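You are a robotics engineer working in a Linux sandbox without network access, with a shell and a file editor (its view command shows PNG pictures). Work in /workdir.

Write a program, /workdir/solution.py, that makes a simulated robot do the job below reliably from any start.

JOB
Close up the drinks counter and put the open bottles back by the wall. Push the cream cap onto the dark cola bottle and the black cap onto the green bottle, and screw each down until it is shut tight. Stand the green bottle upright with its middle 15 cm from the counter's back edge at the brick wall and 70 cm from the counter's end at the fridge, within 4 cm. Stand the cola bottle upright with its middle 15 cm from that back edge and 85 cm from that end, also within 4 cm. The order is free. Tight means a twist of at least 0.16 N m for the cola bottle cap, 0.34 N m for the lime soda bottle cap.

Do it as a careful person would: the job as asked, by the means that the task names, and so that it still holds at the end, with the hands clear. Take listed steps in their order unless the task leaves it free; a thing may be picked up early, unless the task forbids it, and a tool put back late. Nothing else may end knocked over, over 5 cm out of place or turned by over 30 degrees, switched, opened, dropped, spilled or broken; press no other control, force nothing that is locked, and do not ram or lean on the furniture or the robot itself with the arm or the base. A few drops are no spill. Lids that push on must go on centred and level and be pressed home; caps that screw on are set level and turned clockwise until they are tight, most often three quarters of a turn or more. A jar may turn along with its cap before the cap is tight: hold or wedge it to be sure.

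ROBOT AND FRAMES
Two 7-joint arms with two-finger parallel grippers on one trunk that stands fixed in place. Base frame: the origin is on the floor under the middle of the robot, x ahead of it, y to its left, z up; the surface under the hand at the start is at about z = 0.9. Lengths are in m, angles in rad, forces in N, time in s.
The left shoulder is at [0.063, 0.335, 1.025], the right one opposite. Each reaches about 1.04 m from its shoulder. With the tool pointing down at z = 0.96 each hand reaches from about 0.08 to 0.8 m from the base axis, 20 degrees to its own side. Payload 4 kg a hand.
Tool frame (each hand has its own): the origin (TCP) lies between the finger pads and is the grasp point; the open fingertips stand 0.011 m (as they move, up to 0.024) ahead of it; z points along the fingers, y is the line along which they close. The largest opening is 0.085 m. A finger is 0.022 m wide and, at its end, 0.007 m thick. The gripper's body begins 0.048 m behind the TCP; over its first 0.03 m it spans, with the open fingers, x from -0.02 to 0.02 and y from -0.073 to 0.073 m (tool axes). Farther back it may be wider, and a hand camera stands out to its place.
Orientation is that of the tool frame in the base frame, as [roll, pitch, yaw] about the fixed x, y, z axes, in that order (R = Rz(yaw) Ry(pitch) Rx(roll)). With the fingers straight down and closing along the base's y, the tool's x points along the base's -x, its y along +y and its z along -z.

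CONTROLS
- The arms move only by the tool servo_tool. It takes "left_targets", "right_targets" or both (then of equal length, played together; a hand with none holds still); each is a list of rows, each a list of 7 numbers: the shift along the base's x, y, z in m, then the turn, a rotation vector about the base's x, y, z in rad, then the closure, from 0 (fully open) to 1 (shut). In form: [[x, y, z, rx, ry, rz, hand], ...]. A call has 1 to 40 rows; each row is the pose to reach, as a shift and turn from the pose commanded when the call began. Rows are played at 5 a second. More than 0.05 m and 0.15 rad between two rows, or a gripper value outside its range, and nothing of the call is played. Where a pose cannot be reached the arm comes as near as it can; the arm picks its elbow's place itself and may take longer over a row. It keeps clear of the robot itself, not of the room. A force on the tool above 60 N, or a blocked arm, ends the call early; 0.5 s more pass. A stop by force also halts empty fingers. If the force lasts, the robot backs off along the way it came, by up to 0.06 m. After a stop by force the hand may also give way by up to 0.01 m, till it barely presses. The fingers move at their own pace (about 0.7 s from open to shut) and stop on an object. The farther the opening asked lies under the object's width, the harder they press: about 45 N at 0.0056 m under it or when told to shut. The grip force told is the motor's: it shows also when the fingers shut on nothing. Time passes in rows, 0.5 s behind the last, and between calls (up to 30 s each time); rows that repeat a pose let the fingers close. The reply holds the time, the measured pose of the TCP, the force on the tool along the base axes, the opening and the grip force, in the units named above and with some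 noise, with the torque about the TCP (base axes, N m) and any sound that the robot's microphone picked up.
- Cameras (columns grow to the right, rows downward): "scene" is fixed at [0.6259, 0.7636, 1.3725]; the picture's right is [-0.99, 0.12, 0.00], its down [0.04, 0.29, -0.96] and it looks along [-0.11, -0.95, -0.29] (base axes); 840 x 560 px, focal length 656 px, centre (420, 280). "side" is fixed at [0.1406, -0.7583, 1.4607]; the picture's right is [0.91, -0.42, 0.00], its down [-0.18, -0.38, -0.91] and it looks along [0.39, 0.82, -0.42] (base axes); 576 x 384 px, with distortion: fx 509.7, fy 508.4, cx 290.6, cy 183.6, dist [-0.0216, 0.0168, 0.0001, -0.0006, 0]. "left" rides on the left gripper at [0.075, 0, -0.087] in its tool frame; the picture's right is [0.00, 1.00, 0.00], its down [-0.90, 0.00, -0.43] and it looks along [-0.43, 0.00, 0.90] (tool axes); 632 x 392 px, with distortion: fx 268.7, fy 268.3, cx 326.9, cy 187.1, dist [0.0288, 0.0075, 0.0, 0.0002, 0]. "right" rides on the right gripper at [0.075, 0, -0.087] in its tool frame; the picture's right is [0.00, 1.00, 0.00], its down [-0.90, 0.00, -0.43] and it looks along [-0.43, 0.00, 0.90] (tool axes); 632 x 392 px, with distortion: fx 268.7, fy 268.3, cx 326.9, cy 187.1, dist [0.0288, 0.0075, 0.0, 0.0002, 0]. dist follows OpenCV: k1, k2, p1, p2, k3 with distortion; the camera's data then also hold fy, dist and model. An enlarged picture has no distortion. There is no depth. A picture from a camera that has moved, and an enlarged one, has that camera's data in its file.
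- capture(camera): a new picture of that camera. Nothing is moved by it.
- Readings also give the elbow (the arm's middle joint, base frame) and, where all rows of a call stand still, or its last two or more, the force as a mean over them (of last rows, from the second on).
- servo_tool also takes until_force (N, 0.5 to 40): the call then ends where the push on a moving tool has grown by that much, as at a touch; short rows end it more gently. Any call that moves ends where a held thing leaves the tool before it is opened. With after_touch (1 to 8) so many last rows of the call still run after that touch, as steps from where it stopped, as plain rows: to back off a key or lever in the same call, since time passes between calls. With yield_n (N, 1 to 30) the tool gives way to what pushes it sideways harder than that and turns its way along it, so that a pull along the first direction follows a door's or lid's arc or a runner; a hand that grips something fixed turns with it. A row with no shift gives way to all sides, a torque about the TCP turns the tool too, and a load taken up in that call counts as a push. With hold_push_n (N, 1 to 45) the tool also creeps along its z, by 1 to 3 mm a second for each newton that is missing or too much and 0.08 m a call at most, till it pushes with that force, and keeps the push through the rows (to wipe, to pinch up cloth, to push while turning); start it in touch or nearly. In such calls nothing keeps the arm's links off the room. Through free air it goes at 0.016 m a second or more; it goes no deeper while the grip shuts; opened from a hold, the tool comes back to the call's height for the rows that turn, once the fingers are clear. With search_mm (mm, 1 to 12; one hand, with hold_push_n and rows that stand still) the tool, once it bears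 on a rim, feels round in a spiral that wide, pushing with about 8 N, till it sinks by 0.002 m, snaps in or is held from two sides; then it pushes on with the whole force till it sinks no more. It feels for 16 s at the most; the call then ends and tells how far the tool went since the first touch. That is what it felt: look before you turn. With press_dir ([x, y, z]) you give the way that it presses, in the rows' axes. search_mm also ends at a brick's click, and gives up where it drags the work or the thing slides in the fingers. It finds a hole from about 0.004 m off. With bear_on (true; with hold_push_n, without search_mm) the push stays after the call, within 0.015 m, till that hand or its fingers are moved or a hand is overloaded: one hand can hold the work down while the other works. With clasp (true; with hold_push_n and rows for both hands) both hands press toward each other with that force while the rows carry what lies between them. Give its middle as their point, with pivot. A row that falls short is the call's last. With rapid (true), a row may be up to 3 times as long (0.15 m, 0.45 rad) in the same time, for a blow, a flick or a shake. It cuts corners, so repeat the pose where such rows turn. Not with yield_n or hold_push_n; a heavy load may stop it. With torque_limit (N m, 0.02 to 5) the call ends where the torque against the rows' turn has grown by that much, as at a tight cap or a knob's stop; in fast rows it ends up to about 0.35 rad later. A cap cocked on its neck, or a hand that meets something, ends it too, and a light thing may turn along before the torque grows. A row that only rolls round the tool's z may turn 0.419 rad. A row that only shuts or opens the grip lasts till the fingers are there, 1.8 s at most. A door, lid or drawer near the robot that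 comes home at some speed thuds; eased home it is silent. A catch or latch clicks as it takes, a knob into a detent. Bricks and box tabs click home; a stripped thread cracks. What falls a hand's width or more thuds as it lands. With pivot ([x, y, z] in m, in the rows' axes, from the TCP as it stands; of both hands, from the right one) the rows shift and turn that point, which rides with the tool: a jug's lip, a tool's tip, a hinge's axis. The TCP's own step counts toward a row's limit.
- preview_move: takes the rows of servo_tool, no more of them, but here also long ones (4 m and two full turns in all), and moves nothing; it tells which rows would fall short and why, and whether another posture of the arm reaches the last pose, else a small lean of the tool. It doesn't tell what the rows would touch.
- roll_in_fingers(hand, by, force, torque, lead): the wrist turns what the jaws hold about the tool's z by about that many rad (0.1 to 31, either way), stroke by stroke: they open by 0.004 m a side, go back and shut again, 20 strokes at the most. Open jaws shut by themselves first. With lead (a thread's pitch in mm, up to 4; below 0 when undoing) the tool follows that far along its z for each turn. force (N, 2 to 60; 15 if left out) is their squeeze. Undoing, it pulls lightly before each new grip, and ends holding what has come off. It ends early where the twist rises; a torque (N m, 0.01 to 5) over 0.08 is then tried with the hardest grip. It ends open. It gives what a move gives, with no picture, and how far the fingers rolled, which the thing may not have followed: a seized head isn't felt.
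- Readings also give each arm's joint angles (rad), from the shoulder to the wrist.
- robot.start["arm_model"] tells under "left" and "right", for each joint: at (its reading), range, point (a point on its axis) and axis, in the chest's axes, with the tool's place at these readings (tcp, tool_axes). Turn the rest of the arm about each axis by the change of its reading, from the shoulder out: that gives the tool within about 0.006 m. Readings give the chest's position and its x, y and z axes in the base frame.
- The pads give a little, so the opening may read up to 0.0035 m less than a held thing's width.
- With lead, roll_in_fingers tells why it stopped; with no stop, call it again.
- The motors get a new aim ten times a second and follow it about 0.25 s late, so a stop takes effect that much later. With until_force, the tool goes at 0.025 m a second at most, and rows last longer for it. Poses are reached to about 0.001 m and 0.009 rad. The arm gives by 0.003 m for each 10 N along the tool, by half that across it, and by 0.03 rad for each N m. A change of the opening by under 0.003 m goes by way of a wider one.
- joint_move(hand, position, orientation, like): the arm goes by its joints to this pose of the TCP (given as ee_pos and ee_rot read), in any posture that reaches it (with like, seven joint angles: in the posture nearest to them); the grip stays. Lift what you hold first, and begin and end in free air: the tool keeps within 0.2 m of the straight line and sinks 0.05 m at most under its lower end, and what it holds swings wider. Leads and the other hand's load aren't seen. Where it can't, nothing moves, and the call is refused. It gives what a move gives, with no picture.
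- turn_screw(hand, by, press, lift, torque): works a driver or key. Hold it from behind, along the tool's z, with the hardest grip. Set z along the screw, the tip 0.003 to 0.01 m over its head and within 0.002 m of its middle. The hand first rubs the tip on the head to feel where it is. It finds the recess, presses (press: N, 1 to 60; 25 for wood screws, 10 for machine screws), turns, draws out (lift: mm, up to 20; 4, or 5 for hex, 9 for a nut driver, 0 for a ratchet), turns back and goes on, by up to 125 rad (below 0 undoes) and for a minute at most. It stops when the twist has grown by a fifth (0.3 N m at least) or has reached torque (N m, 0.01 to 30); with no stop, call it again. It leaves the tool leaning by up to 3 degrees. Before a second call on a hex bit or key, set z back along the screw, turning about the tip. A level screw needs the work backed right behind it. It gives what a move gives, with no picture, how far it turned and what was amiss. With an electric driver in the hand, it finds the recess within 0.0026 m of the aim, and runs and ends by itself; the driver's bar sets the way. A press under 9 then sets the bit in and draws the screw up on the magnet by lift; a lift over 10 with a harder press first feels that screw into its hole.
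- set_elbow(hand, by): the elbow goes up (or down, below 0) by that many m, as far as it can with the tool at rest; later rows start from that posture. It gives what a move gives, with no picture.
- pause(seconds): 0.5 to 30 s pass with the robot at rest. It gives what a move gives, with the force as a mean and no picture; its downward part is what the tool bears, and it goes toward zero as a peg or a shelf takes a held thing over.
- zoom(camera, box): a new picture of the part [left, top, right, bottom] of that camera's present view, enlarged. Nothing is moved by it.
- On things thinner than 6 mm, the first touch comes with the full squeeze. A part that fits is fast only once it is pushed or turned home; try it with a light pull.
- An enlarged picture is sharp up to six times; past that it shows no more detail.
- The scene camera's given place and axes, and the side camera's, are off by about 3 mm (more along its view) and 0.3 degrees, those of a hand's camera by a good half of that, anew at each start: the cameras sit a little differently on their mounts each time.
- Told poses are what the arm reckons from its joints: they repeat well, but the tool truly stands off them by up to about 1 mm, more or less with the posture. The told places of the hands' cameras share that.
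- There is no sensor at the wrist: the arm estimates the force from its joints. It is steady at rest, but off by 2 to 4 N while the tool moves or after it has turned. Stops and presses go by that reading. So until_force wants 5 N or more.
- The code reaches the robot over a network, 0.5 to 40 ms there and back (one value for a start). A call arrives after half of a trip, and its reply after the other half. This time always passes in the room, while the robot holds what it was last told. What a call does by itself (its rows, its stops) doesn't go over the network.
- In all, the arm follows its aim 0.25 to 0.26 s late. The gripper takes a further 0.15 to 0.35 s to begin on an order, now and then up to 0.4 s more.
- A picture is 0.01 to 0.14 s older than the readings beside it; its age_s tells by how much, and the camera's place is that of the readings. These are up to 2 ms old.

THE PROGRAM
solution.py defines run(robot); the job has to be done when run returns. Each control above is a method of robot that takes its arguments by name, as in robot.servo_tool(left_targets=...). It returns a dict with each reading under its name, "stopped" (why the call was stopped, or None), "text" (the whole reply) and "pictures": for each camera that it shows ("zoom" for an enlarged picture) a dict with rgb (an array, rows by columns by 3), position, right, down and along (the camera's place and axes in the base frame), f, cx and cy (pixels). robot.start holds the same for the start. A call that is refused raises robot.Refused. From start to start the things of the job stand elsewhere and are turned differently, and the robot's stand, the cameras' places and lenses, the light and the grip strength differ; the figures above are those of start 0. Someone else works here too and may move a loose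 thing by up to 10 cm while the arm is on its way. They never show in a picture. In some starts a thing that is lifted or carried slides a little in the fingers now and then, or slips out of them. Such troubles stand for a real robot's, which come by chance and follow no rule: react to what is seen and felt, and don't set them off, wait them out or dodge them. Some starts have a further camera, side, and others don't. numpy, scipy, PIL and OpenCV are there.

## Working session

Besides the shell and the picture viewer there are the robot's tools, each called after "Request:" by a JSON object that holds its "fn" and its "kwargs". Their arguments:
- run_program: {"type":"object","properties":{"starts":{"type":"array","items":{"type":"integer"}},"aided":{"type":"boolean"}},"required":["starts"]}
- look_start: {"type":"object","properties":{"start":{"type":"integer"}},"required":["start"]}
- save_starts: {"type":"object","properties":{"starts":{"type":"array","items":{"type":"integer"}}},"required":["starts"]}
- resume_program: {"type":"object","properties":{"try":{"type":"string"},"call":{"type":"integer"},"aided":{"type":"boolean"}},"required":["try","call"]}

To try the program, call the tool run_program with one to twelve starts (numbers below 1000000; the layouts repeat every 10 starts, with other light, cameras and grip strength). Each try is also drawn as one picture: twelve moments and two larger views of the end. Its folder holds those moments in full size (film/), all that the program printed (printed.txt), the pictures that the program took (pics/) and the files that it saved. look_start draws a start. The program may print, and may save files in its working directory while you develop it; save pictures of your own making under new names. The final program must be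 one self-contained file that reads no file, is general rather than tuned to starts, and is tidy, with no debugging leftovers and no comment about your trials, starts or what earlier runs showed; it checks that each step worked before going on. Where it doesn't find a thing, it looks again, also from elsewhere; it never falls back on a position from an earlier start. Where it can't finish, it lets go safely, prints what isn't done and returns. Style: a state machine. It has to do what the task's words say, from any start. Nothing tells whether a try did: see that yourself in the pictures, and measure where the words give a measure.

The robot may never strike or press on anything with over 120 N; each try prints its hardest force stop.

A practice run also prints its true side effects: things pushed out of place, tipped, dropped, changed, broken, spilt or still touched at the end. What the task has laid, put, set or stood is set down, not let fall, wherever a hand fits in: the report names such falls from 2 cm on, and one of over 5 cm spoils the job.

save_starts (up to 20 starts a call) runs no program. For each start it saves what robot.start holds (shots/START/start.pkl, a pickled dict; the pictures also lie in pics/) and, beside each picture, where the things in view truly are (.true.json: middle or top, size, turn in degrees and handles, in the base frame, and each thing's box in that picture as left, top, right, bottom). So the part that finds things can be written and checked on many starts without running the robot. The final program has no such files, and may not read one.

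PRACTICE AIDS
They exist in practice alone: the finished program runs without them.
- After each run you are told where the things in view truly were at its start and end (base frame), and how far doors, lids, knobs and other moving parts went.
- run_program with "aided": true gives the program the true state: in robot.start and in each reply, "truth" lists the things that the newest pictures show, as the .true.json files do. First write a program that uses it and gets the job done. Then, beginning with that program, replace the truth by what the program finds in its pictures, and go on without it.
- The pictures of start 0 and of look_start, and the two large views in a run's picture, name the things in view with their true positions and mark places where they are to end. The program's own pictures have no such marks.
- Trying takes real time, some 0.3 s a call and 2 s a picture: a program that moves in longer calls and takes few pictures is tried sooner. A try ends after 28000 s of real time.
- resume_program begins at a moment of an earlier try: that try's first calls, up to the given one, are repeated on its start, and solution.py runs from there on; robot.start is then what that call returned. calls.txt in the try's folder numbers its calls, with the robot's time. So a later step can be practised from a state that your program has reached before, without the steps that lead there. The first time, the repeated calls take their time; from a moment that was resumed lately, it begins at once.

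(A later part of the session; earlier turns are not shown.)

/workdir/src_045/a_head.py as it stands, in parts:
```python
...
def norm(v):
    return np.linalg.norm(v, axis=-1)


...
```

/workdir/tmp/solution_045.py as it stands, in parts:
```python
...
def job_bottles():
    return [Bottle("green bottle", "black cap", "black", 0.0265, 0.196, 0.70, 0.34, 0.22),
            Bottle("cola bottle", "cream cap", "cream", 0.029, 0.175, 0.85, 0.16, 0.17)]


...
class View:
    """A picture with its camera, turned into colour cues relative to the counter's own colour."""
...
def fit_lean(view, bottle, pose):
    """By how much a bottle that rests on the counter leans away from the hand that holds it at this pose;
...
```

View /workdir/tmp/ends045.png

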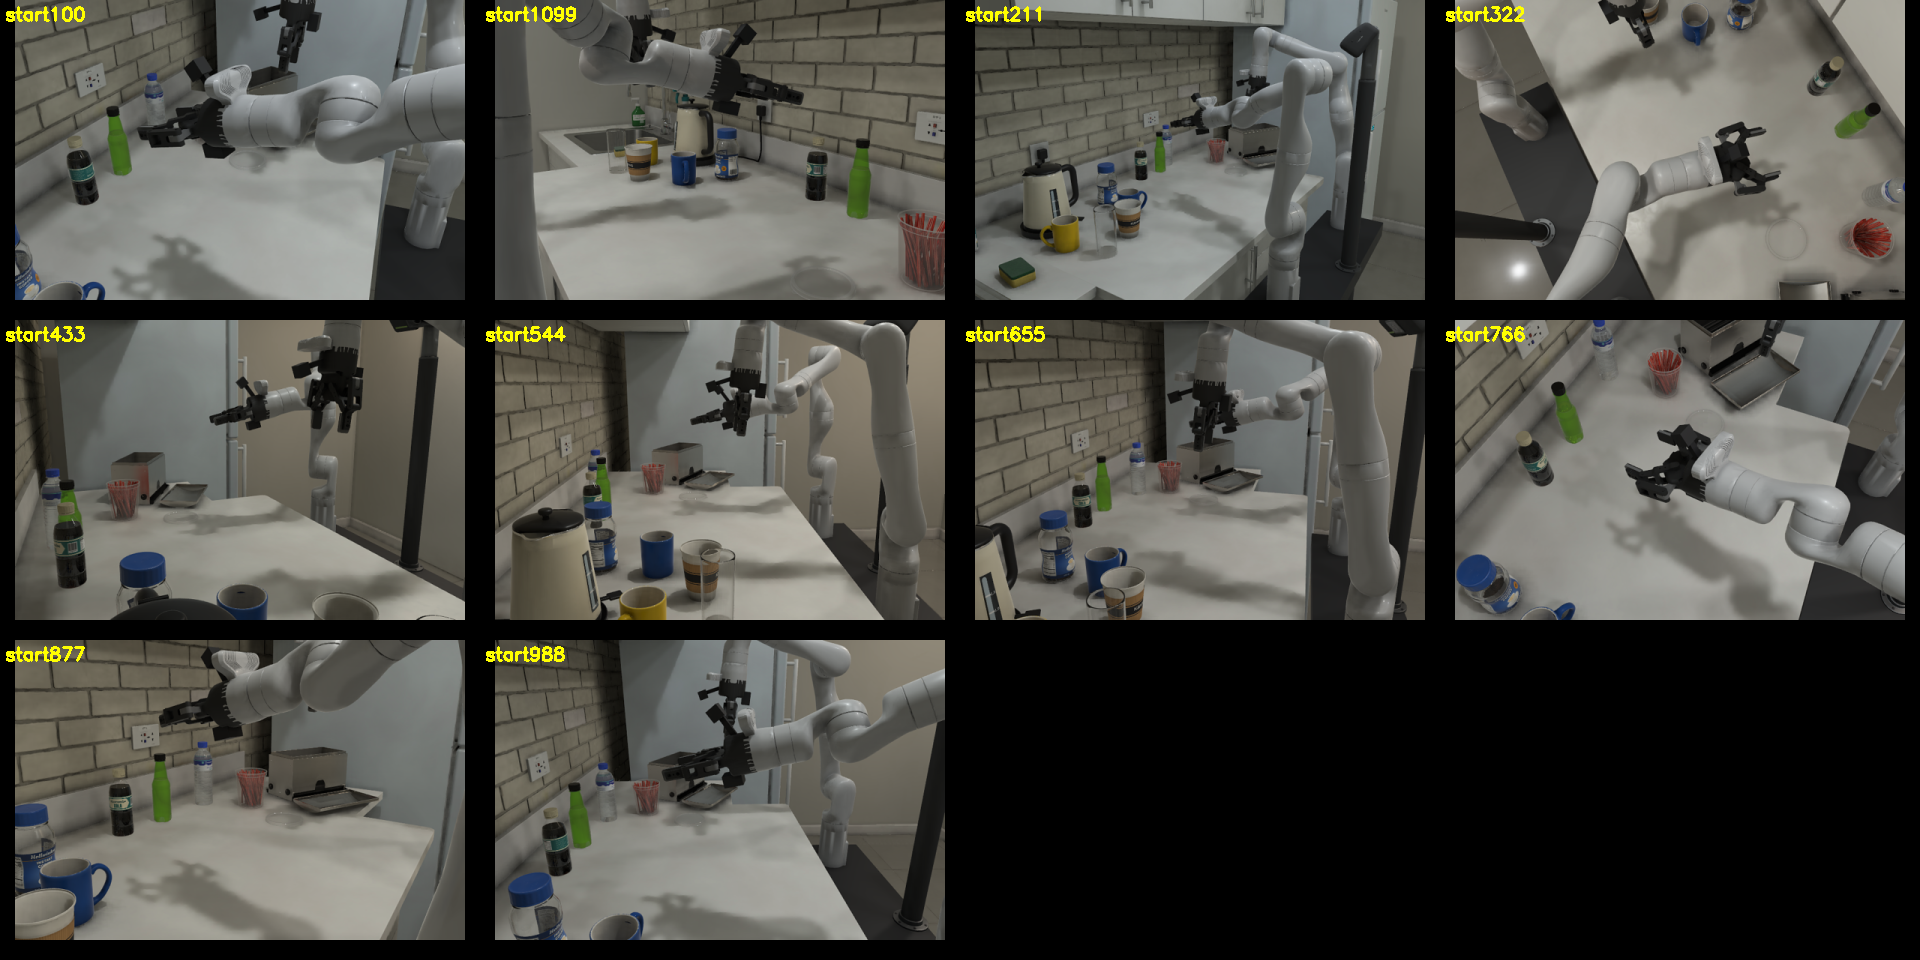

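```bash
cd /workdir && for k in 0 1 2 3 4 5 6 7 8 9; do echo -n "layout $k: "; for d in runs/04[125]_start*$k; do echo -n "$(basename $d)=$(wc -l < $d/calls.txt) "; done; echo; done; cat runs/045_start655/pics/004_left.json; echo; python3 - <<'E'
import glob, json, cv2, numpy as np, os, sys
sys.path.insert(0,'/workdir')
ends={100:((.899,.028),(.898,-.122)),211:((.895,.031),(.896,-.108)),322:((.893,-.021),(.891,-.172)),433:((.956,.025),(.955,-.105)),544:((.895,-.026),(.895,-.17)),655:((.906,.028),(.908,-.123)),766:((.902,.136),(.903,-.017)),877:((.898,.028),(.887,-.117)),988:((.902,-.02),(.899,-.172)),1099:((.905,.081),(.902,-.07))}
cc={100:(.61,.137),211:(.61,.137),322:(.61,.087),433:(.66,.137),544:(.61,.087),655:(.61,.137),766:(.61,.237),877:(.61,.137),988:(.61,.087),1099:(.61,.188)}
cols=[]
for s,(c,g) in ends.items():
    cx,cy=cc[s]; print(s,'off mm',round(1000*np.hypot(c[0]-cx-.29,c[1]-cy+.107)),round(1000*np.hypot(g[0]-cx-.29,g[1]-cy+.257)))
    js=sorted(glob.glob(f'/workdir/runs/045_start{s}/pics/*.json'))[-7:]
    col=[]
    for xy,z in ((c,1.066),(g,1.087)):
        best=None
        for j in js:
            m=json.load(open(j)); P=np.array([*xy,z])-m['position']; l=np.array([m['right'],m['down'],m['along']])@P
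            u,v=m['cx']+m['f']*l[0]/l[2],m['cy']+m['f']*l[1]/l[2]
            if l[2]>0 and 30<u<600 and 30<v<260:
                sc=np.linalg.norm(P)+0.3*np.hypot(l[0],l[1])/l[2]
                if best is None or sc<best[0]: best=(sc,j,u,v)
        im=cv2.imread(best[1][:-4]+'png'); t=cv2.resize(cv2.getRectSubPix(im,(56,56),best[2:]),(180,180),interpolation=cv2.INTER_CUBIC)
        t=np.clip(t*1.5,0,255).astype(np.uint8); cv2.putText(t,str(s),(3,15),0,0.5,(0,255,255),1); col.append(t)
    cols.append(np.vstack(col))
cv2.imwrite('/workdir/tmp/caps045.png',np.hstack(cols))
E
```

```text
layout 0: 041_start30=203 042_start40=210 045_start100=217 
layout 1: 041_start31=244 042_start41=201 045_start211=266 
layout 2: 041_start32=240 042_start42=213 045_start322=220 
layout 3: 041_start33=205 042_start43=357 042_start53=249 045_start433=216 
layout 4: 041_start34=202 042_start44=200 045_start544=257 
layout 5: 041_start35=201 042_start45=200 045_start655=306 
layout 6: 041_start36=194 042_start46=199 042_start56=193 045_start766=208 
layout 7: 041_start37=244 042_start47=242 045_start877=261 
layout 8: 041_start38=202 042_start48=199 045_start988=216 
layout 9: 041_start39=250 042_start49=202 045_start1099=216 
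{"position": [0.5164, 0.2195, 1.3345], "right": [-0.0004, -1.0, -0.004], "down": [-0.9409, -0.001, 0.3389], "along": [-0.3389, 0.0038, -0.9408], "f": 268.7, "cx": 326.9, "cy": 187.1, "fy": 268.3, "dist": [0.0288, 0.0075, 0.0, 0.0002, 0], "model": "radial", "age_s": 0.022}
100 off mm 2 3
211 off mm 5 13
322 off mm 7 9
433 off mm 8 16
544 off mm 8 5
655 off mm 6 9
766 off mm 6 4
877 off mm 3 13
988 off mm 2 2
1099 off mm 5 2
```

View /workdir/tmp/caps045.png

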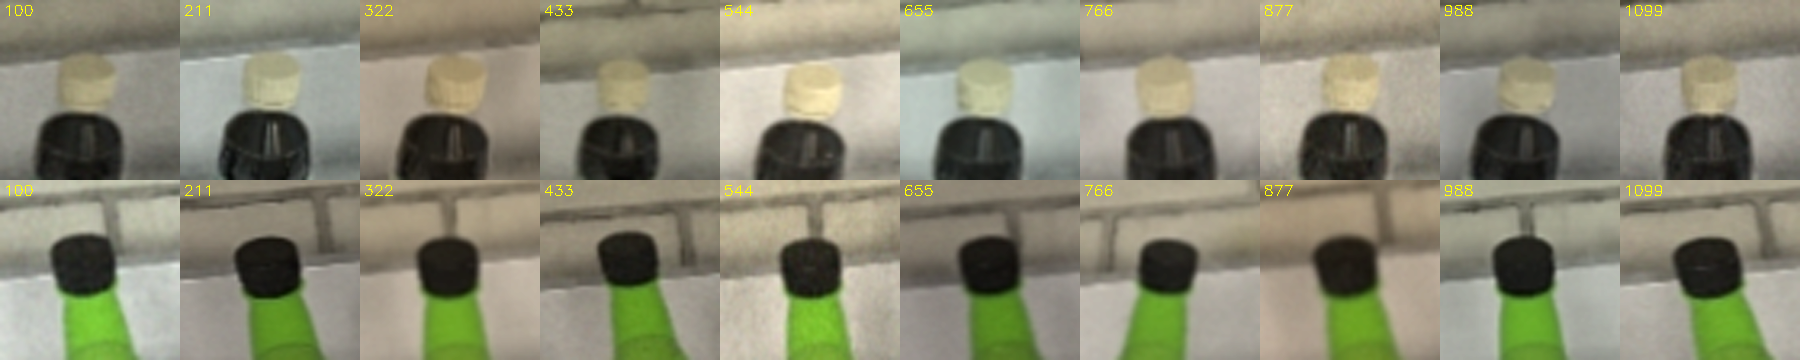

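View /workdir/runs/045_start655/film.png

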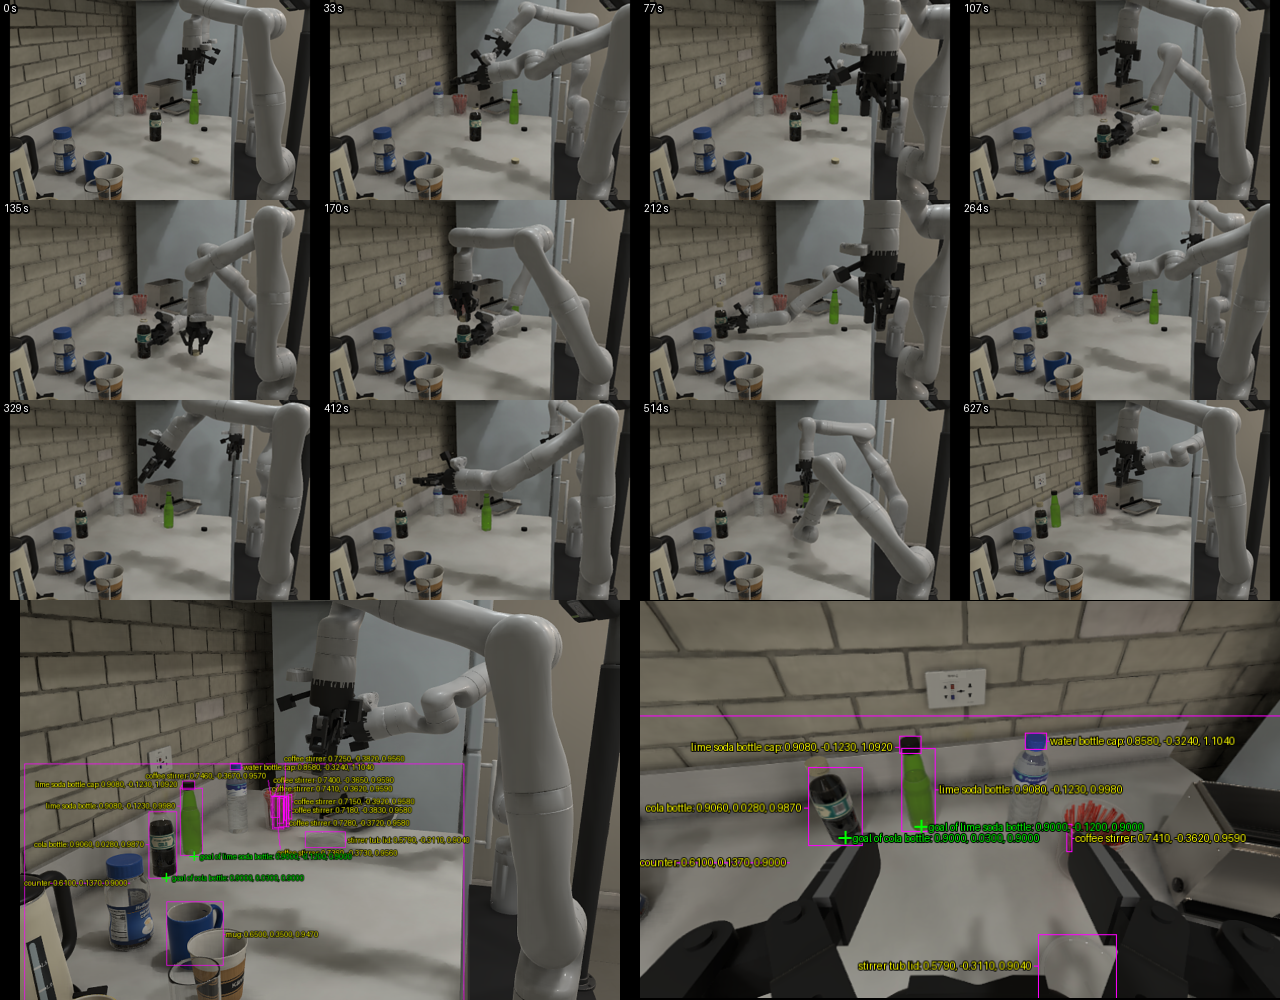

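```bash
cd /workdir && cat > tmp/slips.py <<'E'
import glob, json, cv2, numpy as np, os, sys
sys.path.insert(0,'/workdir')
import importlib.util
sp=importlib.util.spec_from_file_location('S','/workdir/tmp/solution_045.py'); S=importlib.util.module_from_spec(sp); sys.modules['S']=S; sp.loader.exec_module(S)
from multiprocessing import Pool
def one(d):
    calls=[l.split() for l in open(d+'/calls.txt')]
    caps=[i for i,c in enumerate(calls) if c[3]=='capture']
    js=[j for j in sorted(glob.glob(d+'/pics/*.json')) if not os.path.basename(j).startswith('000')]
    out=[]; prev=None
    for j,i in zip(js,caps):
        m=json.load(open(j)); r,dn,al=map(np.array,(m['right'],m['down'],m['along']))
        x=-0.902*dn-0.431*al; z=-0.431*dn+0.902*al
        tcp=np.array(m['position'])-0.075*x+0.087*z
        pose=np.array([*tcp,np.arctan2(z[1],z[0]),np.arctan2(-z[2],x[2])])
        low=pose[4]<0.3 and tcp[2]<1.0
        approach=prev is not None and prev[4]<0.3 and abs(prev[2]-1.03)<0.005
        if low and not approach and calls[i-1][3]!='capture':
            m['rgb']=cv2.imread(j[:-4]+'png')[...,::-1]
            v=S.View(m,(),0.054); b=S.job_bottles()[0 if v.cues['green'][60:250,290:370].mean()>0.4 else 1]
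            out.append(f"{b.name[0]}@{float(calls[i][1]):.0f}s({tcp[0]:.2f},{tcp[1]:.2f}) h{1000*(tcp[2]-.9):.0f} lean{S.fit_lean(v,b,pose):.2f}")
        prev=pose
    return f"{os.path.basename(d)} [{len(js)}/{len(caps)}]: "+'; '.join(out)
if __name__=='__main__':
    for l in Pool(4).map(one,sys.argv[1:]): print(l)
E
python3 tmp/slips.py runs/045_*
```

```text
045_start100 [60/60]: g@95s(0.48,-0.09) h71 lean0.00; g@198s(0.90,-0.12) h70 lean0.00; c@292s(0.56,0.19) h70 lean0.00; c@409s(0.90,0.03) h70 lean0.00
045_start1099 [60/60]: c@98s(0.48,0.00) h70 lean0.00; c@204s(0.90,0.08) h69 lean0.00; g@296s(0.44,-0.02) h71 lean0.00; g@402s(0.90,-0.07) h71 lean0.00
045_start211 [76/76]: g@104s(0.34,0.07) h71 lean0.00; g@206s(0.90,-0.10) h85 lean0.40; g@211s(0.87,-0.09) h86 lean0.00; g@301s(0.89,-0.10) h70 lean0.00; c@399s(0.49,0.09) h71 lean0.00; c@499s(0.90,0.03) h69 lean0.00
045_start322 [60/60]: g@96s(0.52,-0.20) h70 lean0.00; g@217s(0.89,-0.17) h70 lean0.00; c@318s(0.50,-0.04) h71 lean0.00; c@422s(0.89,-0.02) h71 lean0.00
045_start433 [60/60]: c@97s(0.47,0.09) h70 lean0.00; c@208s(0.96,0.03) h69 lean0.00; g@302s(0.37,0.04) h71 lean0.00; g@411s(0.96,-0.11) h76 lean0.00
045_start544 [74/74]: c@101s(0.43,0.04) h70 lean0.00; c@205s(0.90,-0.02) h71 lean0.00; g@296s(0.40,-0.00) h89 lean0.00; g@489s(0.89,-0.17) h76 lean0.00
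045_start655 [90/90]: c@105s(0.55,0.15) h69 lean0.00; c@205s(0.91,0.03) h71 lean0.00; g@296s(0.52,-0.18) h89 lean-0.30; g@301s(0.52,-0.21) h85 lean0.00; g@397s(0.52,-0.17) h85 lean0.00; g@583s(0.91,-0.12) h86 lean0.00
045_start766 [59/59]: g@189s(0.90,-0.01) h71 lean0.00; c@284s(0.48,0.02) h70 lean0.00; c@385s(0.90,0.13) h70 lean0.00
045_start877 [75/75]: g@96s(0.54,-0.17) h71 lean0.00; g@210s(0.90,-0.12) h85 lean0.00; c@310s(0.57,-0.01) h75 lean0.00; c@403s(0.55,0.16) h69 lean0.00; c@504s(0.89,0.03) h70 lean0.00
045_start988 [60/60]: g@96s(0.48,-0.08) h71 lean0.00; g@206s(0.90,-0.17) h71 lean0.00; c@300s(0.53,0.10) h69 lean0.00; c@405s(0.90,-0.02) h69 lean0.00
```

Request:
{"fn": "run_program", "kwargs": {"starts": [20480,31571,42662,53753,64844,75935,86026,97117,108208,219309,330412,441525]}}

```text
start 20480: the program ran to its end; ended at 642 s after 310 calls; force stops 0; side effects: none; picture: runs/046_start20480/film.png
truly, at the start (base frame, m): cola bottle middle [0.54, 0.111, 0.987], turned 59.0 degrees; lime soda bottle middle [0.599, -0.095, 0.998], turned 37.0 degrees; counter top [0.61, 0.138, 0.9], turned -90.0 degrees; lime soda bottle cap middle [0.41, -0.27, 0.907], turned -90.0 degrees; cola bottle cap middle [0.41, 0.09, 0.907], turned -90.0 degrees; stirrer tub lid middle [0.579, -0.31, 0.904], turned -90.0 degrees
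truly, at the end (base frame, m): cola bottle middle [0.901, 0.036, 0.987], turned 18.0 degrees; lime soda bottle middle [0.898, -0.113, 0.998], turned 45.0 degrees; counter top [0.61, 0.138, 0.9], turned -90.0 degrees; coffee jar lid middle [0.8, 0.335, 1.053], turned -90.0 degrees; mug middle [0.65, 0.35, 0.947], turned -110.0 degrees; stirrer tub lid middle [0.579, -0.31, 0.904], turned -90.0 degrees; coffee jar middle [0.8, 0.335, 0.981], turned -90.0 degrees; cola bottle cap middle [0.901, 0.036, 1.071], turned 158.0 degrees; coffee stirrer middle [0.718, -0.383, 0.958], turned 105.0 degrees; coffee stirrer middle [0.715, -0.392, 0.958], turned 126.0 degrees; coffee stirrer middle [0.71, -0.405, 0.96], turned 160.0 degrees; paper cup middle [0.55, 0.48, 0.956], turned -90.0 degrees; coffee stirrer middle [0.728, -0.371, 0.958], turned 84.0 degrees; coffee stirrer middle [0.714, -0.402, 0.959], turned 136.0 degrees; coffee stirrer middle [0.725, -0.382, 0.956], turned 110.0 degrees; coffee stirrer middle [0.722, -0.389, 0.957], turned 133.0 degrees
truly, parts that move: kettle lid turns from 0 (shut) to 82 (open) degrees: -0 at the start, -0 to -0 on the way, -0 at the end; kettle switch turns from 0 (shut) to 14 (open) degrees: 0 at the start, 0 to 0 on the way, 0 at the end

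start 31571: the program ran to its end; ended at 444 s after 217 calls; force stops 0; side effects: none; picture: runs/046_start31571/film.png
truly, at the start (base frame, m): cola bottle middle [0.525, 0.186, 0.987], turned -92.0 degrees; lime soda bottle middle [0.496, 0.085, 0.998], turned 103.0 degrees; counter top [0.61, 0.137, 0.9], turned -90.0 degrees; cola bottle cap middle [0.41, 0.261, 0.907], turned -90.0 degrees; lime soda bottle cap middle [0.41, -0.099, 0.907], turned -90.0 degrees; paper cup middle [0.55, 0.48, 0.956], turned -90.0 degrees; mug middle [0.65, 0.35, 0.947], turned -110.0 degrees; stirrer tub lid middle [0.579, -0.311, 0.904], turned -90.0 degrees; tall glass middle [0.52, 0.61, 0.975], turned -90.0 degrees
truly, at the end (base frame, m): cola bottle middle [0.902, 0.03, 0.987], turned -125.0 degrees; lime soda bottle middle [0.901, -0.103, 0.998], turned 44.0 degrees; counter top [0.61, 0.137, 0.9], turned -90.0 degrees; coffee jar lid middle [0.8, 0.335, 1.053], turned -90.0 degrees; mug middle [0.65, 0.35, 0.947], turned -110.0 degrees; stirrer tub lid middle [0.579, -0.311, 0.904], turned -90.0 degrees; coffee jar middle [0.8, 0.335, 0.981], turned -90.0 degrees; cola bottle cap middle [0.902, 0.029, 1.071], turned -47.0 degrees; coffee stirrer middle [0.718, -0.383, 0.958], turned 105.0 degrees; paper cup middle [0.55, 0.48, 0.956], turned -90.0 degrees; coffee stirrer middle [0.715, -0.392, 0.958], turned 126.0 degrees; coffee stirrer middle [0.71, -0.405, 0.96], turned 160.0 degrees; coffee stirrer middle [0.728, -0.372, 0.958], turned 84.0 degrees; coffee stirrer middle [0.714, -0.403, 0.959], turned 136.0 degrees; coffee stirrer middle [0.725, -0.382, 0.956], turned 110.0 degrees; coffee stirrer middle [0.722, -0.389, 0.957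], turned 133.0 degrees
truly, parts that move: kettle lid turns from 0 (shut) to 82 (open) degrees: -0 at the start, -0 to -0 on the way, -0 at the end; kettle switch turns from 0 (shut) to 14 (open) degrees: 0 at the start, 0 to 0 on the way, 0 at the end

start 42662: the program ran to its end; ended at 467 s after 221 calls; force stops 0; side effects: none; picture: runs/046_start42662/film.png
truly, at the start (base frame, m): cola bottle middle [0.285, -0.159, 0.987], turned 67.0 degrees; lime soda bottle middle [0.402, -0.277, 0.998], turned 120.0 degrees; counter top [0.61, 0.088, 0.9], turned -90.0 degrees; cola bottle cap middle [0.328, 0.1, 0.907], turned -90.0 degrees; lime soda bottle cap middle [0.328, -0.26, 0.907], turned -90.0 degrees; stirrer tub lid middle [0.579, -0.36, 0.904], turned -90.0 degrees
truly, at the end (base frame, m): cola bottle middle [0.904, -0.025, 0.987], turned 148.0 degrees; lime soda bottle middle [0.903, -0.176, 0.998], turned -170.0 degrees; counter top [0.61, 0.088, 0.9], turned -90.0 degrees; lime soda bottle cap middle [0.903, -0.176, 1.092], turned -113.0 degrees; paper cup middle [0.55, 0.43, 0.956], turned -90.0 degrees; mug middle [0.65, 0.3, 0.947], turned -110.0 degrees; stirrer tub lid middle [0.579, -0.36, 0.904], turned -90.0 degrees; water bottle cap middle [0.857, -0.374, 1.104], turned -85.0 degrees; coffee jar lid middle [0.8, 0.285, 1.053], turned -90.0 degrees; cola bottle cap middle [0.904, -0.025, 1.071], turned 66.0 degrees; coffee stirrer middle [0.741, -0.412, 0.959], turned 52.0 degrees; coffee stirrer middle [0.74, -0.415, 0.959], turned 58.0 degrees; coffee stirrer middle [0.728, -0.421, 0.958], turned 84.0 degrees; coffee stirrer middle [0.718, -0.433, 0.958], turned 105.0 degrees; coffee stirrer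 middle [0.746, -0.417, 0.957], turned 58.0 degrees; coffee stirrer middle [0.736, -0.423, 0.956], turned 93.0 degrees
truly, parts that move: kettle lid turns from 0 (shut) to 82 (open) degrees: -0 at the start, -0 to -0 on the way, -0 at the end; kettle switch turns from 0 (shut) to 14 (open) degrees: 0 at the start, 0 to 0 on the way, 0 at the end

start 53753: the program ran to its end; ended at 437 s after 216 calls; force stops 0; side effects: none; picture: runs/046_start53753/film.png
truly, at the start (base frame, m): cola bottle middle [0.491, 0.109, 0.987], turned 138.0 degrees; lime soda bottle middle [0.673, 0.061, 0.998], turned 42.0 degrees; counter top [0.66, 0.137, 0.9], turned -90.0 degrees; lime soda bottle cap middle [0.46, -0.094, 0.907], turned -90.0 degrees; cola bottle cap middle [0.46, 0.266, 0.907], turned -90.0 degrees; stirrer tub lid middle [0.629, -0.311, 0.904], turned -90.0 degrees
truly, at the end (base frame, m): cola bottle middle [0.946, 0.032, 0.987], turned 106.0 degrees; lime soda bottle middle [0.941, -0.106, 0.998], turned 76.0 degrees; counter top [0.66, 0.137, 0.9], turned -90.0 degrees; stirrer tub lid middle [0.629, -0.311, 0.904], turned -90.0 degrees; lime soda bottle cap middle [0.941, -0.106, 1.092], turned 81.0 degrees; coffee stirrer middle [0.778, -0.372, 0.958], turned 84.0 degrees; coffee stirrer middle [0.768, -0.383, 0.958], turned 105.0 degrees; coffee stirrer middle [0.791, -0.362, 0.959], turned 52.0 degrees; coffee stirrer middle [0.79, -0.365, 0.959], turned 58.0 degrees; coffee stirrer middle [0.765, -0.392, 0.958], turned 126.0 degrees; coffee stirrer middle [0.775, -0.383, 0.956], turned 110.0 degrees; coffee stirrer middle [0.786, -0.373, 0.956], turned 93.0 degrees; coffee stirrer middle [0.772, -0.389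, 0.957], turned 133.0 degrees; coffee stirrer middle [0.792, -0.37, 0.956], turned 45.0 degrees; coffee stirrer middle [0.76, -0.405, 0.96], turned 160.0 degrees; paper cup middle [0.6, 0.48, 0.956], turned -90.0 degrees
truly, parts that move: top wide unit drawer slides from 0 (shut) to 685 (open) mm: 0 at the start, 0 to 0 on the way, 0 at the end; second wide unit drawer slides from 0 (shut) to 685 (open) mm: 0 at the start, 0 to 0 on the way, 0 at the end; kettle lid turns from 0 (shut) to 82 (open) degrees: -0 at the start, -0 to -0 on the way, -0 at the end; kettle switch turns from 0 (shut) to 14 (open) degrees: 0 at the start, 0 to 0 on the way, 0 at the end

start 64844: the program ran to its end; ended at 431 s after 216 calls; force stops 0; side effects: none; picture: runs/046_start64844/film.png
truly, at the start (base frame, m): cola bottle middle [0.366, 0.096, 0.987], turned -27.0 degrees; lime soda bottle middle [0.667, 0.078, 0.998], turned -17.0 degrees; counter top [0.61, 0.087, 0.9], turned -90.0 degrees; lime soda bottle cap middle [0.41, -0.16, 0.907], turned -90.0 degrees; cola bottle cap middle [0.41, 0.2, 0.907], turned -90.0 degrees; paper cup middle [0.55, 0.43, 0.956], turned -90.0 degrees; stirrer tub lid middle [0.579, -0.361, 0.904], turned -90.0 degrees; mug middle [0.65, 0.3, 0.947], turned -110.0 degrees
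truly, at the end (base frame, m): cola bottle middle [0.896, -0.015, 0.987], turned -82.0 degrees; lime soda bottle middle [0.899, -0.157, 0.998], turned -32.0 degrees; counter top [0.61, 0.087, 0.9], turned -90.0 degrees; lime soda bottle cap middle [0.899, -0.157, 1.092], turned 91.0 degrees; paper cup middle [0.55, 0.43, 0.956], turned -90.0 degrees; mug middle [0.65, 0.3, 0.947], turned -110.0 degrees; stirrer tub lid middle [0.579, -0.361, 0.904], turned -90.0 degrees; cola bottle cap middle [0.896, -0.015, 1.071], turned -64.0 degrees; coffee jar lid middle [0.8, 0.285, 1.053], turned -90.0 degrees; coffee stirrer middle [0.741, -0.412, 0.959], turned 52.0 degrees; coffee stirrer middle [0.74, -0.415, 0.959], turned 58.0 degrees; coffee stirrer middle [0.728, -0.422, 0.958], turned 84.0 degrees; water bottle cap middle [0.939, -0.274, 1.104], turned -85.0 degrees; coffee stirrer middle [0.718, -0.433, 0.958], turned 105.0 degrees; coffee stirrer middle [0.746, -0.417, 0.957], turned 58.0 degrees; coffee stirrer middle [0.736, -0.423, 0.956], turned 93.0 degrees
truly, parts that move: top wide unit drawer slides from 0 (shut) to 685 (open) mm: 0 at the start, 0 to 0 on the way, 0 at the end; second wide unit drawer slides from 0 (shut) to 685 (open) mm: 0 at the start, 0 to 0 on the way, 0 at the end; kettle switch turns from 0 (shut) to 14 (open) degrees: 0 at the start, 0 to 0 on the way, 0 at the end; kettle lid turns from 0 (shut) to 82 (open) degrees: -0 at the start, -0 to -0 on the way, -0 at the end

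start 75935: the program ran to its end; ended at 534 s after 264 calls; force stops 0; side effects: none; picture: runs/046_start75935/film.png
truly, at the start (base frame, m): cola bottle middle [0.545, -0.027, 0.987], turned -152.0 degrees; lime soda bottle middle [0.397, -0.304, 0.998], turned 64.0 degrees; counter top [0.61, 0.137, 0.9], turned -90.0 degrees; cola bottle cap middle [0.329, 0.15, 0.907], turned -90.0 degrees; lime soda bottle cap middle [0.329, -0.21, 0.907], turned -90.0 degrees; stirrer tub lid middle [0.579, -0.311, 0.904], turned -90.0 degrees
truly, at the end (base frame, m): cola bottle middle [0.889, 0.024, 0.987], turned -158.0 degrees; lime soda bottle middle [0.894, -0.126, 0.998], turned 114.0 degrees; counter top [0.61, 0.137, 0.9], turned -90.0 degrees; coffee jar lid middle [0.8, 0.335, 1.053], turned -90.0 degrees; mug middle [0.65, 0.35, 0.947], turned -110.0 degrees; stirrer tub lid middle [0.579, -0.311, 0.904], turned -90.0 degrees; cola bottle cap middle [0.889, 0.024, 1.071], turned -68.0 degrees; coffee jar middle [0.8, 0.335, 0.981], turned -90.0 degrees; coffee stirrer middle [0.718, -0.383, 0.958], turned 105.0 degrees; coffee stirrer middle [0.715, -0.392, 0.958], turned 126.0 degrees; coffee stirrer middle [0.71, -0.405, 0.96], turned 160.0 degrees; coffee stirrer middle [0.728, -0.372, 0.958], turned 84.0 degrees; paper cup middle [0.55, 0.48, 0.956], turned -90.0 degrees; coffee stirrer middle [0.714, -0.403, 0.959], turned 136.0 degrees; coffee stirrer middle [0.725, -0.382, 0.956], turned 110.0 degrees; coffee stirrer middle [0.722, -0.389, 0.957], turned 133.0 degrees
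truly, parts that move: kettle switch turns from 0 (shut) to 14 (open) degrees: 0 at the start, 0 to 0 on the way, 0 at the end; outlet reset button slides from 0 (shut) to 2 (open) mm: 0 at the start, 0 to 0 on the way, 0 at the end; outlet test button slides from 0 (shut) to 2 (open) mm: 0 at the start, 0 to 0 on the way, 0 at the end

start 86026: the program ran to its end; ended at 425 s after 208 calls; force stops 0; side effects: none; picture: runs/046_start86026/film.png
truly, at the start (base frame, m): cola bottle middle [0.641, 0.153, 0.987], turned -71.0 degrees; lime soda bottle middle [0.408, -0.005, 0.998], turned -56.0 degrees; counter top [0.61, 0.237, 0.9], turned -90.0 degrees; cola bottle cap middle [0.41, 0.196, 0.907], turned -90.0 degrees; lime soda bottle cap middle [0.41, -0.164, 0.907], turned -90.0 degrees; stirrer tub lid middle [0.579, -0.211, 0.904], turned -90.0 degrees
truly, at the end (base frame, m): cola bottle middle [0.896, 0.123, 0.987], turned -79.0 degrees; lime soda bottle middle [0.899, -0.027, 0.998], turned 30.0 degrees; counter top [0.61, 0.237, 0.9], turned -90.0 degrees; stirrer tub lid middle [0.579, -0.211, 0.904], turned -90.0 degrees; cola bottle cap middle [0.896, 0.123, 1.071], turned -18.0 degrees; coffee stirrer middle [0.71, -0.305, 0.96], turned 160.0 degrees; coffee stirrer middle [0.715, -0.292, 0.958], turned 126.0 degrees; coffee stirrer middle [0.714, -0.303, 0.959], turned 136.0 degrees; coffee stirrer middle [0.718, -0.283, 0.958], turned 105.0 degrees; coffee stirrer middle [0.717, -0.303, 0.959], turned 142.0 degrees; straw dispenser lid middle [0.503, -0.438, 0.914], turned -117.0 degrees; coffee stirrer middle [0.722, -0.289, 0.957], turned 133.0 degrees; coffee stirrer middle [0.72, -0.299, 0.957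], turned 144.0 degrees; coffee stirrer middle [0.728, -0.272, 0.958], turned 84.0 degrees; coffee stirrer middle [0.725, -0.282, 0.956], turned 110.0 degrees; coffee stirrer middle [0.721, -0.315, 0.959], turned 174.0 degrees
truly, parts that move: front dispenser knob turns from 0 (shut) to 165 (open) degrees: 0 at the start, 0 to 0 on the way, 0 at the end; top wide unit drawer slides from 0 (shut) to 685 (open) mm: 0 at the start, 0 to 0 on the way, 0 at the end; second wide unit drawer slides from 0 (shut) to 685 (open) mm: 0 at the start, 0 to 0 on the way, 0 at the end

start 97117: the program ran to its end; ended at 529 s after 261 calls; force stops 0; side effects: none; picture: runs/046_start97117/film.png
truly, at the start (base frame, m): cola bottle middle [0.394, -0.026, 0.987], turned -146.0 degrees; lime soda bottle middle [0.425, -0.207, 0.998], turned -78.0 degrees; counter top [0.61, 0.137, 0.9], turned -90.0 degrees; cola bottle cap middle [0.362, 0.15, 0.907], turned -90.0 degrees; lime soda bottle cap middle [0.362, -0.21, 0.907], turned -90.0 degrees; stirrer tub lid middle [0.579, -0.311, 0.904], turned -90.0 degrees
truly, at the end (base frame, m): cola bottle middle [0.902, 0.033, 0.987], turned -135.0 degrees; lime soda bottle middle [0.896, -0.117, 0.998], turned 2.0 degrees; counter top [0.61, 0.137, 0.9], turned -90.0 degrees; coffee jar lid middle [0.8, 0.335, 1.053], turned -90.0 degrees; mug middle [0.65, 0.35, 0.947], turned -110.0 degrees; stirrer tub lid middle [0.579, -0.311, 0.904], turned -90.0 degrees; coffee jar middle [0.8, 0.335, 0.981], turned -90.0 degrees; cola bottle cap middle [0.902, 0.033, 1.071], turned -68.0 degrees; coffee stirrer middle [0.718, -0.383, 0.958], turned 105.0 degrees; coffee stirrer middle [0.715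, -0.392, 0.958], turned 126.0 degrees; coffee stirrer middle [0.71, -0.405, 0.96], turned 160.0 degrees; paper cup middle [0.55, 0.48, 0.956], turned -90.0 degrees; coffee stirrer middle [0.728, -0.372, 0.958], turned 84.0 degrees; coffee stirrer middle [0.714, -0.403, 0.959], turned 136.0 degrees; coffee stirrer middle [0.725, -0.382, 0.956], turned 110.0 degrees; coffee stirrer middle [0.722, -0.389, 0.957], turned 133.0 degrees
truly, parts that move: kettle lid turns from 0 (shut) to 82 (open) degrees: -0 at the start, -0 to -0 on the way, -0 at the end; kettle switch turns from 0 (shut) to 14 (open) degrees: 0 at the start, 0 to 0 on the way, 0 at the end; top wide unit drawer slides from 0 (shut) to 685 (open) mm: 0 at the start, 0 to 0 on the way, 0 at the end; second wide unit drawer slides from 0 (shut) to 685 (open) mm: 0 at the start, 0 to 0 on the way, 0 at the end

start 108208: the program ran to its end; ended at 697 s after 330 calls; force stops 0; side effects: none; picture: runs/046_start108208/film.png
truly, at the start (base frame, m): cola bottle middle [0.635, 0.024, 0.987], turned 79.0 degrees; lime soda bottle middle [0.516, -0.025, 0.998], turned 92.0 degrees; counter top [0.61, 0.087, 0.9], turned -90.0 degrees; cola bottle cap middle [0.348, 0.1, 0.907], turned -90.0 degrees; lime soda bottle cap middle [0.348, -0.26, 0.907], turned -90.0 degrees; stirrer tub lid middle [0.579, -0.361, 0.904], turned -90.0 degrees; paper cup middle [0.55, 0.43, 0.956], turned -90.0 degrees; mug middle [0.65, 0.3, 0.947], turned -110.0 degrees
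truly, at the end (base frame, m): cola bottle middle [0.9, -0.023, 0.987], turned 150.0 degrees; lime soda bottle middle [0.902, -0.171, 0.998], turned 114.0 degrees; counter top [0.61, 0.087, 0.9], turned -90.0 degrees; coffee jar lid middle [0.8, 0.285, 1.053], turned -90.0 degrees; mug middle [0.65, 0.3, 0.947], turned -110.0 degrees; coffee jar middle [0.8, 0.285, 0.981], turned -90.0 degrees; stirrer tub lid middle [0.579, -0.361, 0.904], turned -90.0 degrees; paper cup middle [0.55, 0.43, 0.956], turned -90.0 degrees; cola bottle cap middle [0.9, -0.023, 1.071], turned 167.0 degrees; coffee stirrer middle [0.718, -0.433, 0.958], turned 105.0 degrees; coffee stirrer middle [0.728, -0.422, 0.958], turned 84.0 degrees; coffee stirrer middle [0.715, -0.442, 0.958], turned 126.0 degrees; coffee stirrer middle [0.741, -0.412, 0.959], turned 52.0 degrees; coffee stirrer middle [0.74, -0.415, 0.959], turned 58.0 degrees; coffee stirrer middle [0.71, -0.455, 0.96], turned 160.0 degrees; coffee stirrer middle [0.725, -0.432, 0.956], turned 110.0 degrees
truly, parts that move: kettle lid turns from 0 (shut) to 82 (open) degrees: -0 at the start, -0 to -0 on the way, -0 at the end; kettle switch turns from 0 (shut) to 14 (open) degrees: 0 at the start, 0 to 0 on the way, 0 at the end
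run_down: the black cap is not in the fingers

start 219309: the program ran to its end; ended at 536 s after 262 calls; force stops 0; side effects: none; picture: runs/046_start219309/film.png
truly, at the start (base frame, m): cola bottle middle [0.518, 0.062, 0.987], turned -165.0 degrees; lime soda bottle middle [0.635, 0.037, 0.998], turned 14.0 degrees; counter top [0.61, 0.187, 0.9], turned -90.0 degrees; cola bottle cap middle [0.41, 0.165, 0.907], turned -90.0 degrees; lime soda bottle cap middle [0.41, -0.195, 0.907], turned -90.0 degrees; stirrer tub lid middle [0.579, -0.261, 0.904], turned -90.0 degrees
truly, at the end (base frame, m): cola bottle middle [0.908, 0.08, 0.987], turned -165.0 degrees; lime soda bottle middle [0.907, -0.073, 0.998], turned 32.0 degrees; counter top [0.61, 0.187, 0.9], turned -90.0 degrees; stirrer tub lid middle [0.579, -0.261, 0.904], turned -90.0 degrees; coffee jar lid middle [0.8, 0.385, 1.053], turned -90.0 degrees; cola bottle cap middle [0.908, 0.08, 1.071], turned 6.0 degrees; mug middle [0.65, 0.4, 0.947], turned -110.0 degrees; coffee stirrer middle [0.71, -0.355, 0.96], turned 160.0 degrees; coffee stirrer middle [0.718, -0.333, 0.958], turned 105.0 degrees; coffee stirrer middle [0.715, -0.342, 0.958], turned 126.0 degrees; coffee stirrer middle [0.714, -0.353, 0.959], turned 136.0 degrees; coffee stirrer middle [0.728, -0.322, 0.958], turned 84.0 degrees; coffee stirrer middle [0.722, -0.339, 0.957], turned 133.0 degrees; coffee stirrer middle [0.717, -0.353, 0.959], turned 142.0 degrees; coffee stirrer middle [0.725, -0.332, 0.956], turned 110.0 degrees; coffee stirrer middle [0.72, -0.349, 0.957], turned 144.0 degrees
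truly, parts that move: top wide unit drawer slides from 0 (shut) to 685 (open) mm: 0 at the start, 0 to 0 on the way, 0 at the end; second wide unit drawer slides from 0 (shut) to 685 (open) mm: 0 at the start, 0 to 0 on the way, 0 at the end; kettle lid turns from 0 (shut) to 82 (open) degrees: -0 at the start, -0 to -0 on the way, -0 at the end; outlet test button slides from 0 (shut) to 2 (open) mm: 0 at the start, 0 to 0 on the way, 0 at the end; outlet reset button slides from 0 (shut) to 2 (open) mm: 0 at the start, 0 to 0 on the way, 0 at the end

start 330412: the program ran to its end; ended at 444 s after 218 calls; force stops 0; side effects: none; picture: runs/046_start330412/film.png
truly, at the start (base frame, m): cola bottle middle [0.285, -0.159, 0.987], turned 67.0 degrees; lime soda bottle middle [0.402, -0.277, 0.998], turned 120.0 degrees; counter top [0.61, 0.087, 0.9], turned -90.0 degrees; cola bottle cap middle [0.328, 0.1, 0.907], turned -90.0 degrees; lime soda bottle cap middle [0.328, -0.26, 0.907], turned -90.0 degrees
truly, at the end (base frame, m): cola bottle middle [0.893, -0.013, 0.987], turned 151.0 degrees; lime soda bottle middle [0.892, -0.166, 0.998], turned -164.0 degrees; counter top [0.61, 0.087, 0.9], turned -90.0 degrees; lime soda bottle cap middle [0.892, -0.166, 1.092], turned -104.0 degrees; paper cup middle [0.55, 0.43, 0.956], turned -90.0 degrees; mug middle [0.65, 0.3, 0.947], turned -110.0 degrees; stirrer tub lid middle [0.579, -0.361, 0.904], turned -90.0 degrees; water bottle cap middle [0.857, -0.374, 1.104], turned -85.0 degrees; cola bottle cap middle [0.893, -0.013, 1.071], turned 39.0 degrees; coffee jar lid middle [0.8, 0.285, 1.053], turned -90.0 degrees; coffee stirrer middle [0.741, -0.412, 0.959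], turned 52.0 degrees; coffee stirrer middle [0.74, -0.415, 0.959], turned 58.0 degrees; coffee stirrer middle [0.728, -0.422, 0.958], turned 84.0 degrees; coffee stirrer middle [0.718, -0.433, 0.958], turned 105.0 degrees; coffee stirrer middle [0.746, -0.417, 0.957], turned 58.0 degrees; coffee stirrer middle [0.736, -0.423, 0.956], turned 93.0 degrees
truly, parts that move: kettle lid turns from 0 (shut) to 82 (open) degrees: -0 at the start, -0 to -0 on the way, -0 at the end; kettle switch turns from 0 (shut) to 14 (open) degrees: 0 at the start, 0 to 0 on the way, 0 at the end

start 441525: the program ran to its end; ended at 437 s after 215 calls; force stops 0; side effects: none; picture: runs/046_start441525/film.png
truly, at the start (base frame, m): cola bottle middle [0.545, -0.027, 0.987], turned -152.0 degrees; lime soda bottle middle [0.397, -0.304, 0.998], turned 64.0 degrees; counter top [0.61, 0.137, 0.9], turned -90.0 degrees; cola bottle cap middle [0.329, 0.15, 0.907], turned -90.0 degrees; lime soda bottle cap middle [0.329, -0.21, 0.907], turned -90.0 degrees; stirrer tub lid middle [0.579, -0.311, 0.904], turned -90.0 degrees
truly, at the end (base frame, m): cola bottle middle [0.893, 0.034, 0.987], turned -158.0 degrees; lime soda bottle middle [0.891, -0.116, 0.998], turned 105.0 degrees; counter top [0.61, 0.137, 0.9], turned -90.0 degrees; coffee jar lid middle [0.8, 0.335, 1.053], turned -90.0 degrees; mug middle [0.65, 0.35, 0.947], turned -110.0 degrees; stirrer tub lid middle [0.579, -0.311, 0.904], turned -90.0 degrees; cola bottle cap middle [0.893, 0.034, 1.071], turned -70.0 degrees; coffee jar middle [0.8, 0.335, 0.981], turned -90.0 degrees; coffee stirrer middle [0.718, -0.383, 0.958], turned 105.0 degrees; coffee stirrer middle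 [0.715, -0.392, 0.958], turned 126.0 degrees; coffee stirrer middle [0.71, -0.405, 0.96], turned 160.0 degrees; paper cup middle [0.55, 0.48, 0.956], turned -90.0 degrees; coffee stirrer middle [0.728, -0.372, 0.958], turned 84.0 degrees; coffee stirrer middle [0.714, -0.403, 0.959], turned 136.0 degrees; coffee stirrer middle [0.725, -0.382, 0.956], turned 110.0 degrees; coffee stirrer middle [0.722, -0.389, 0.957], turned 133.0 degrees
truly, parts that move: kettle lid turns from 0 (shut) to 82 (open) degrees: -0 at the start, -0 to -0 on the way, -0 at the end; kettle switch turns from 0 (shut) to 14 (open) degrees: 0 at the start, 0 to 0 on the way, 0 at the end; top wide unit drawer slides from 0 (shut) to 685 (open) mm: 0 at the start, 0 to 0 on the way, 0 at the end; second wide unit drawer slides from 0 (shut) to 685 (open) mm: 0 at the start, 0 to 0 on the way, 0 at the end
```

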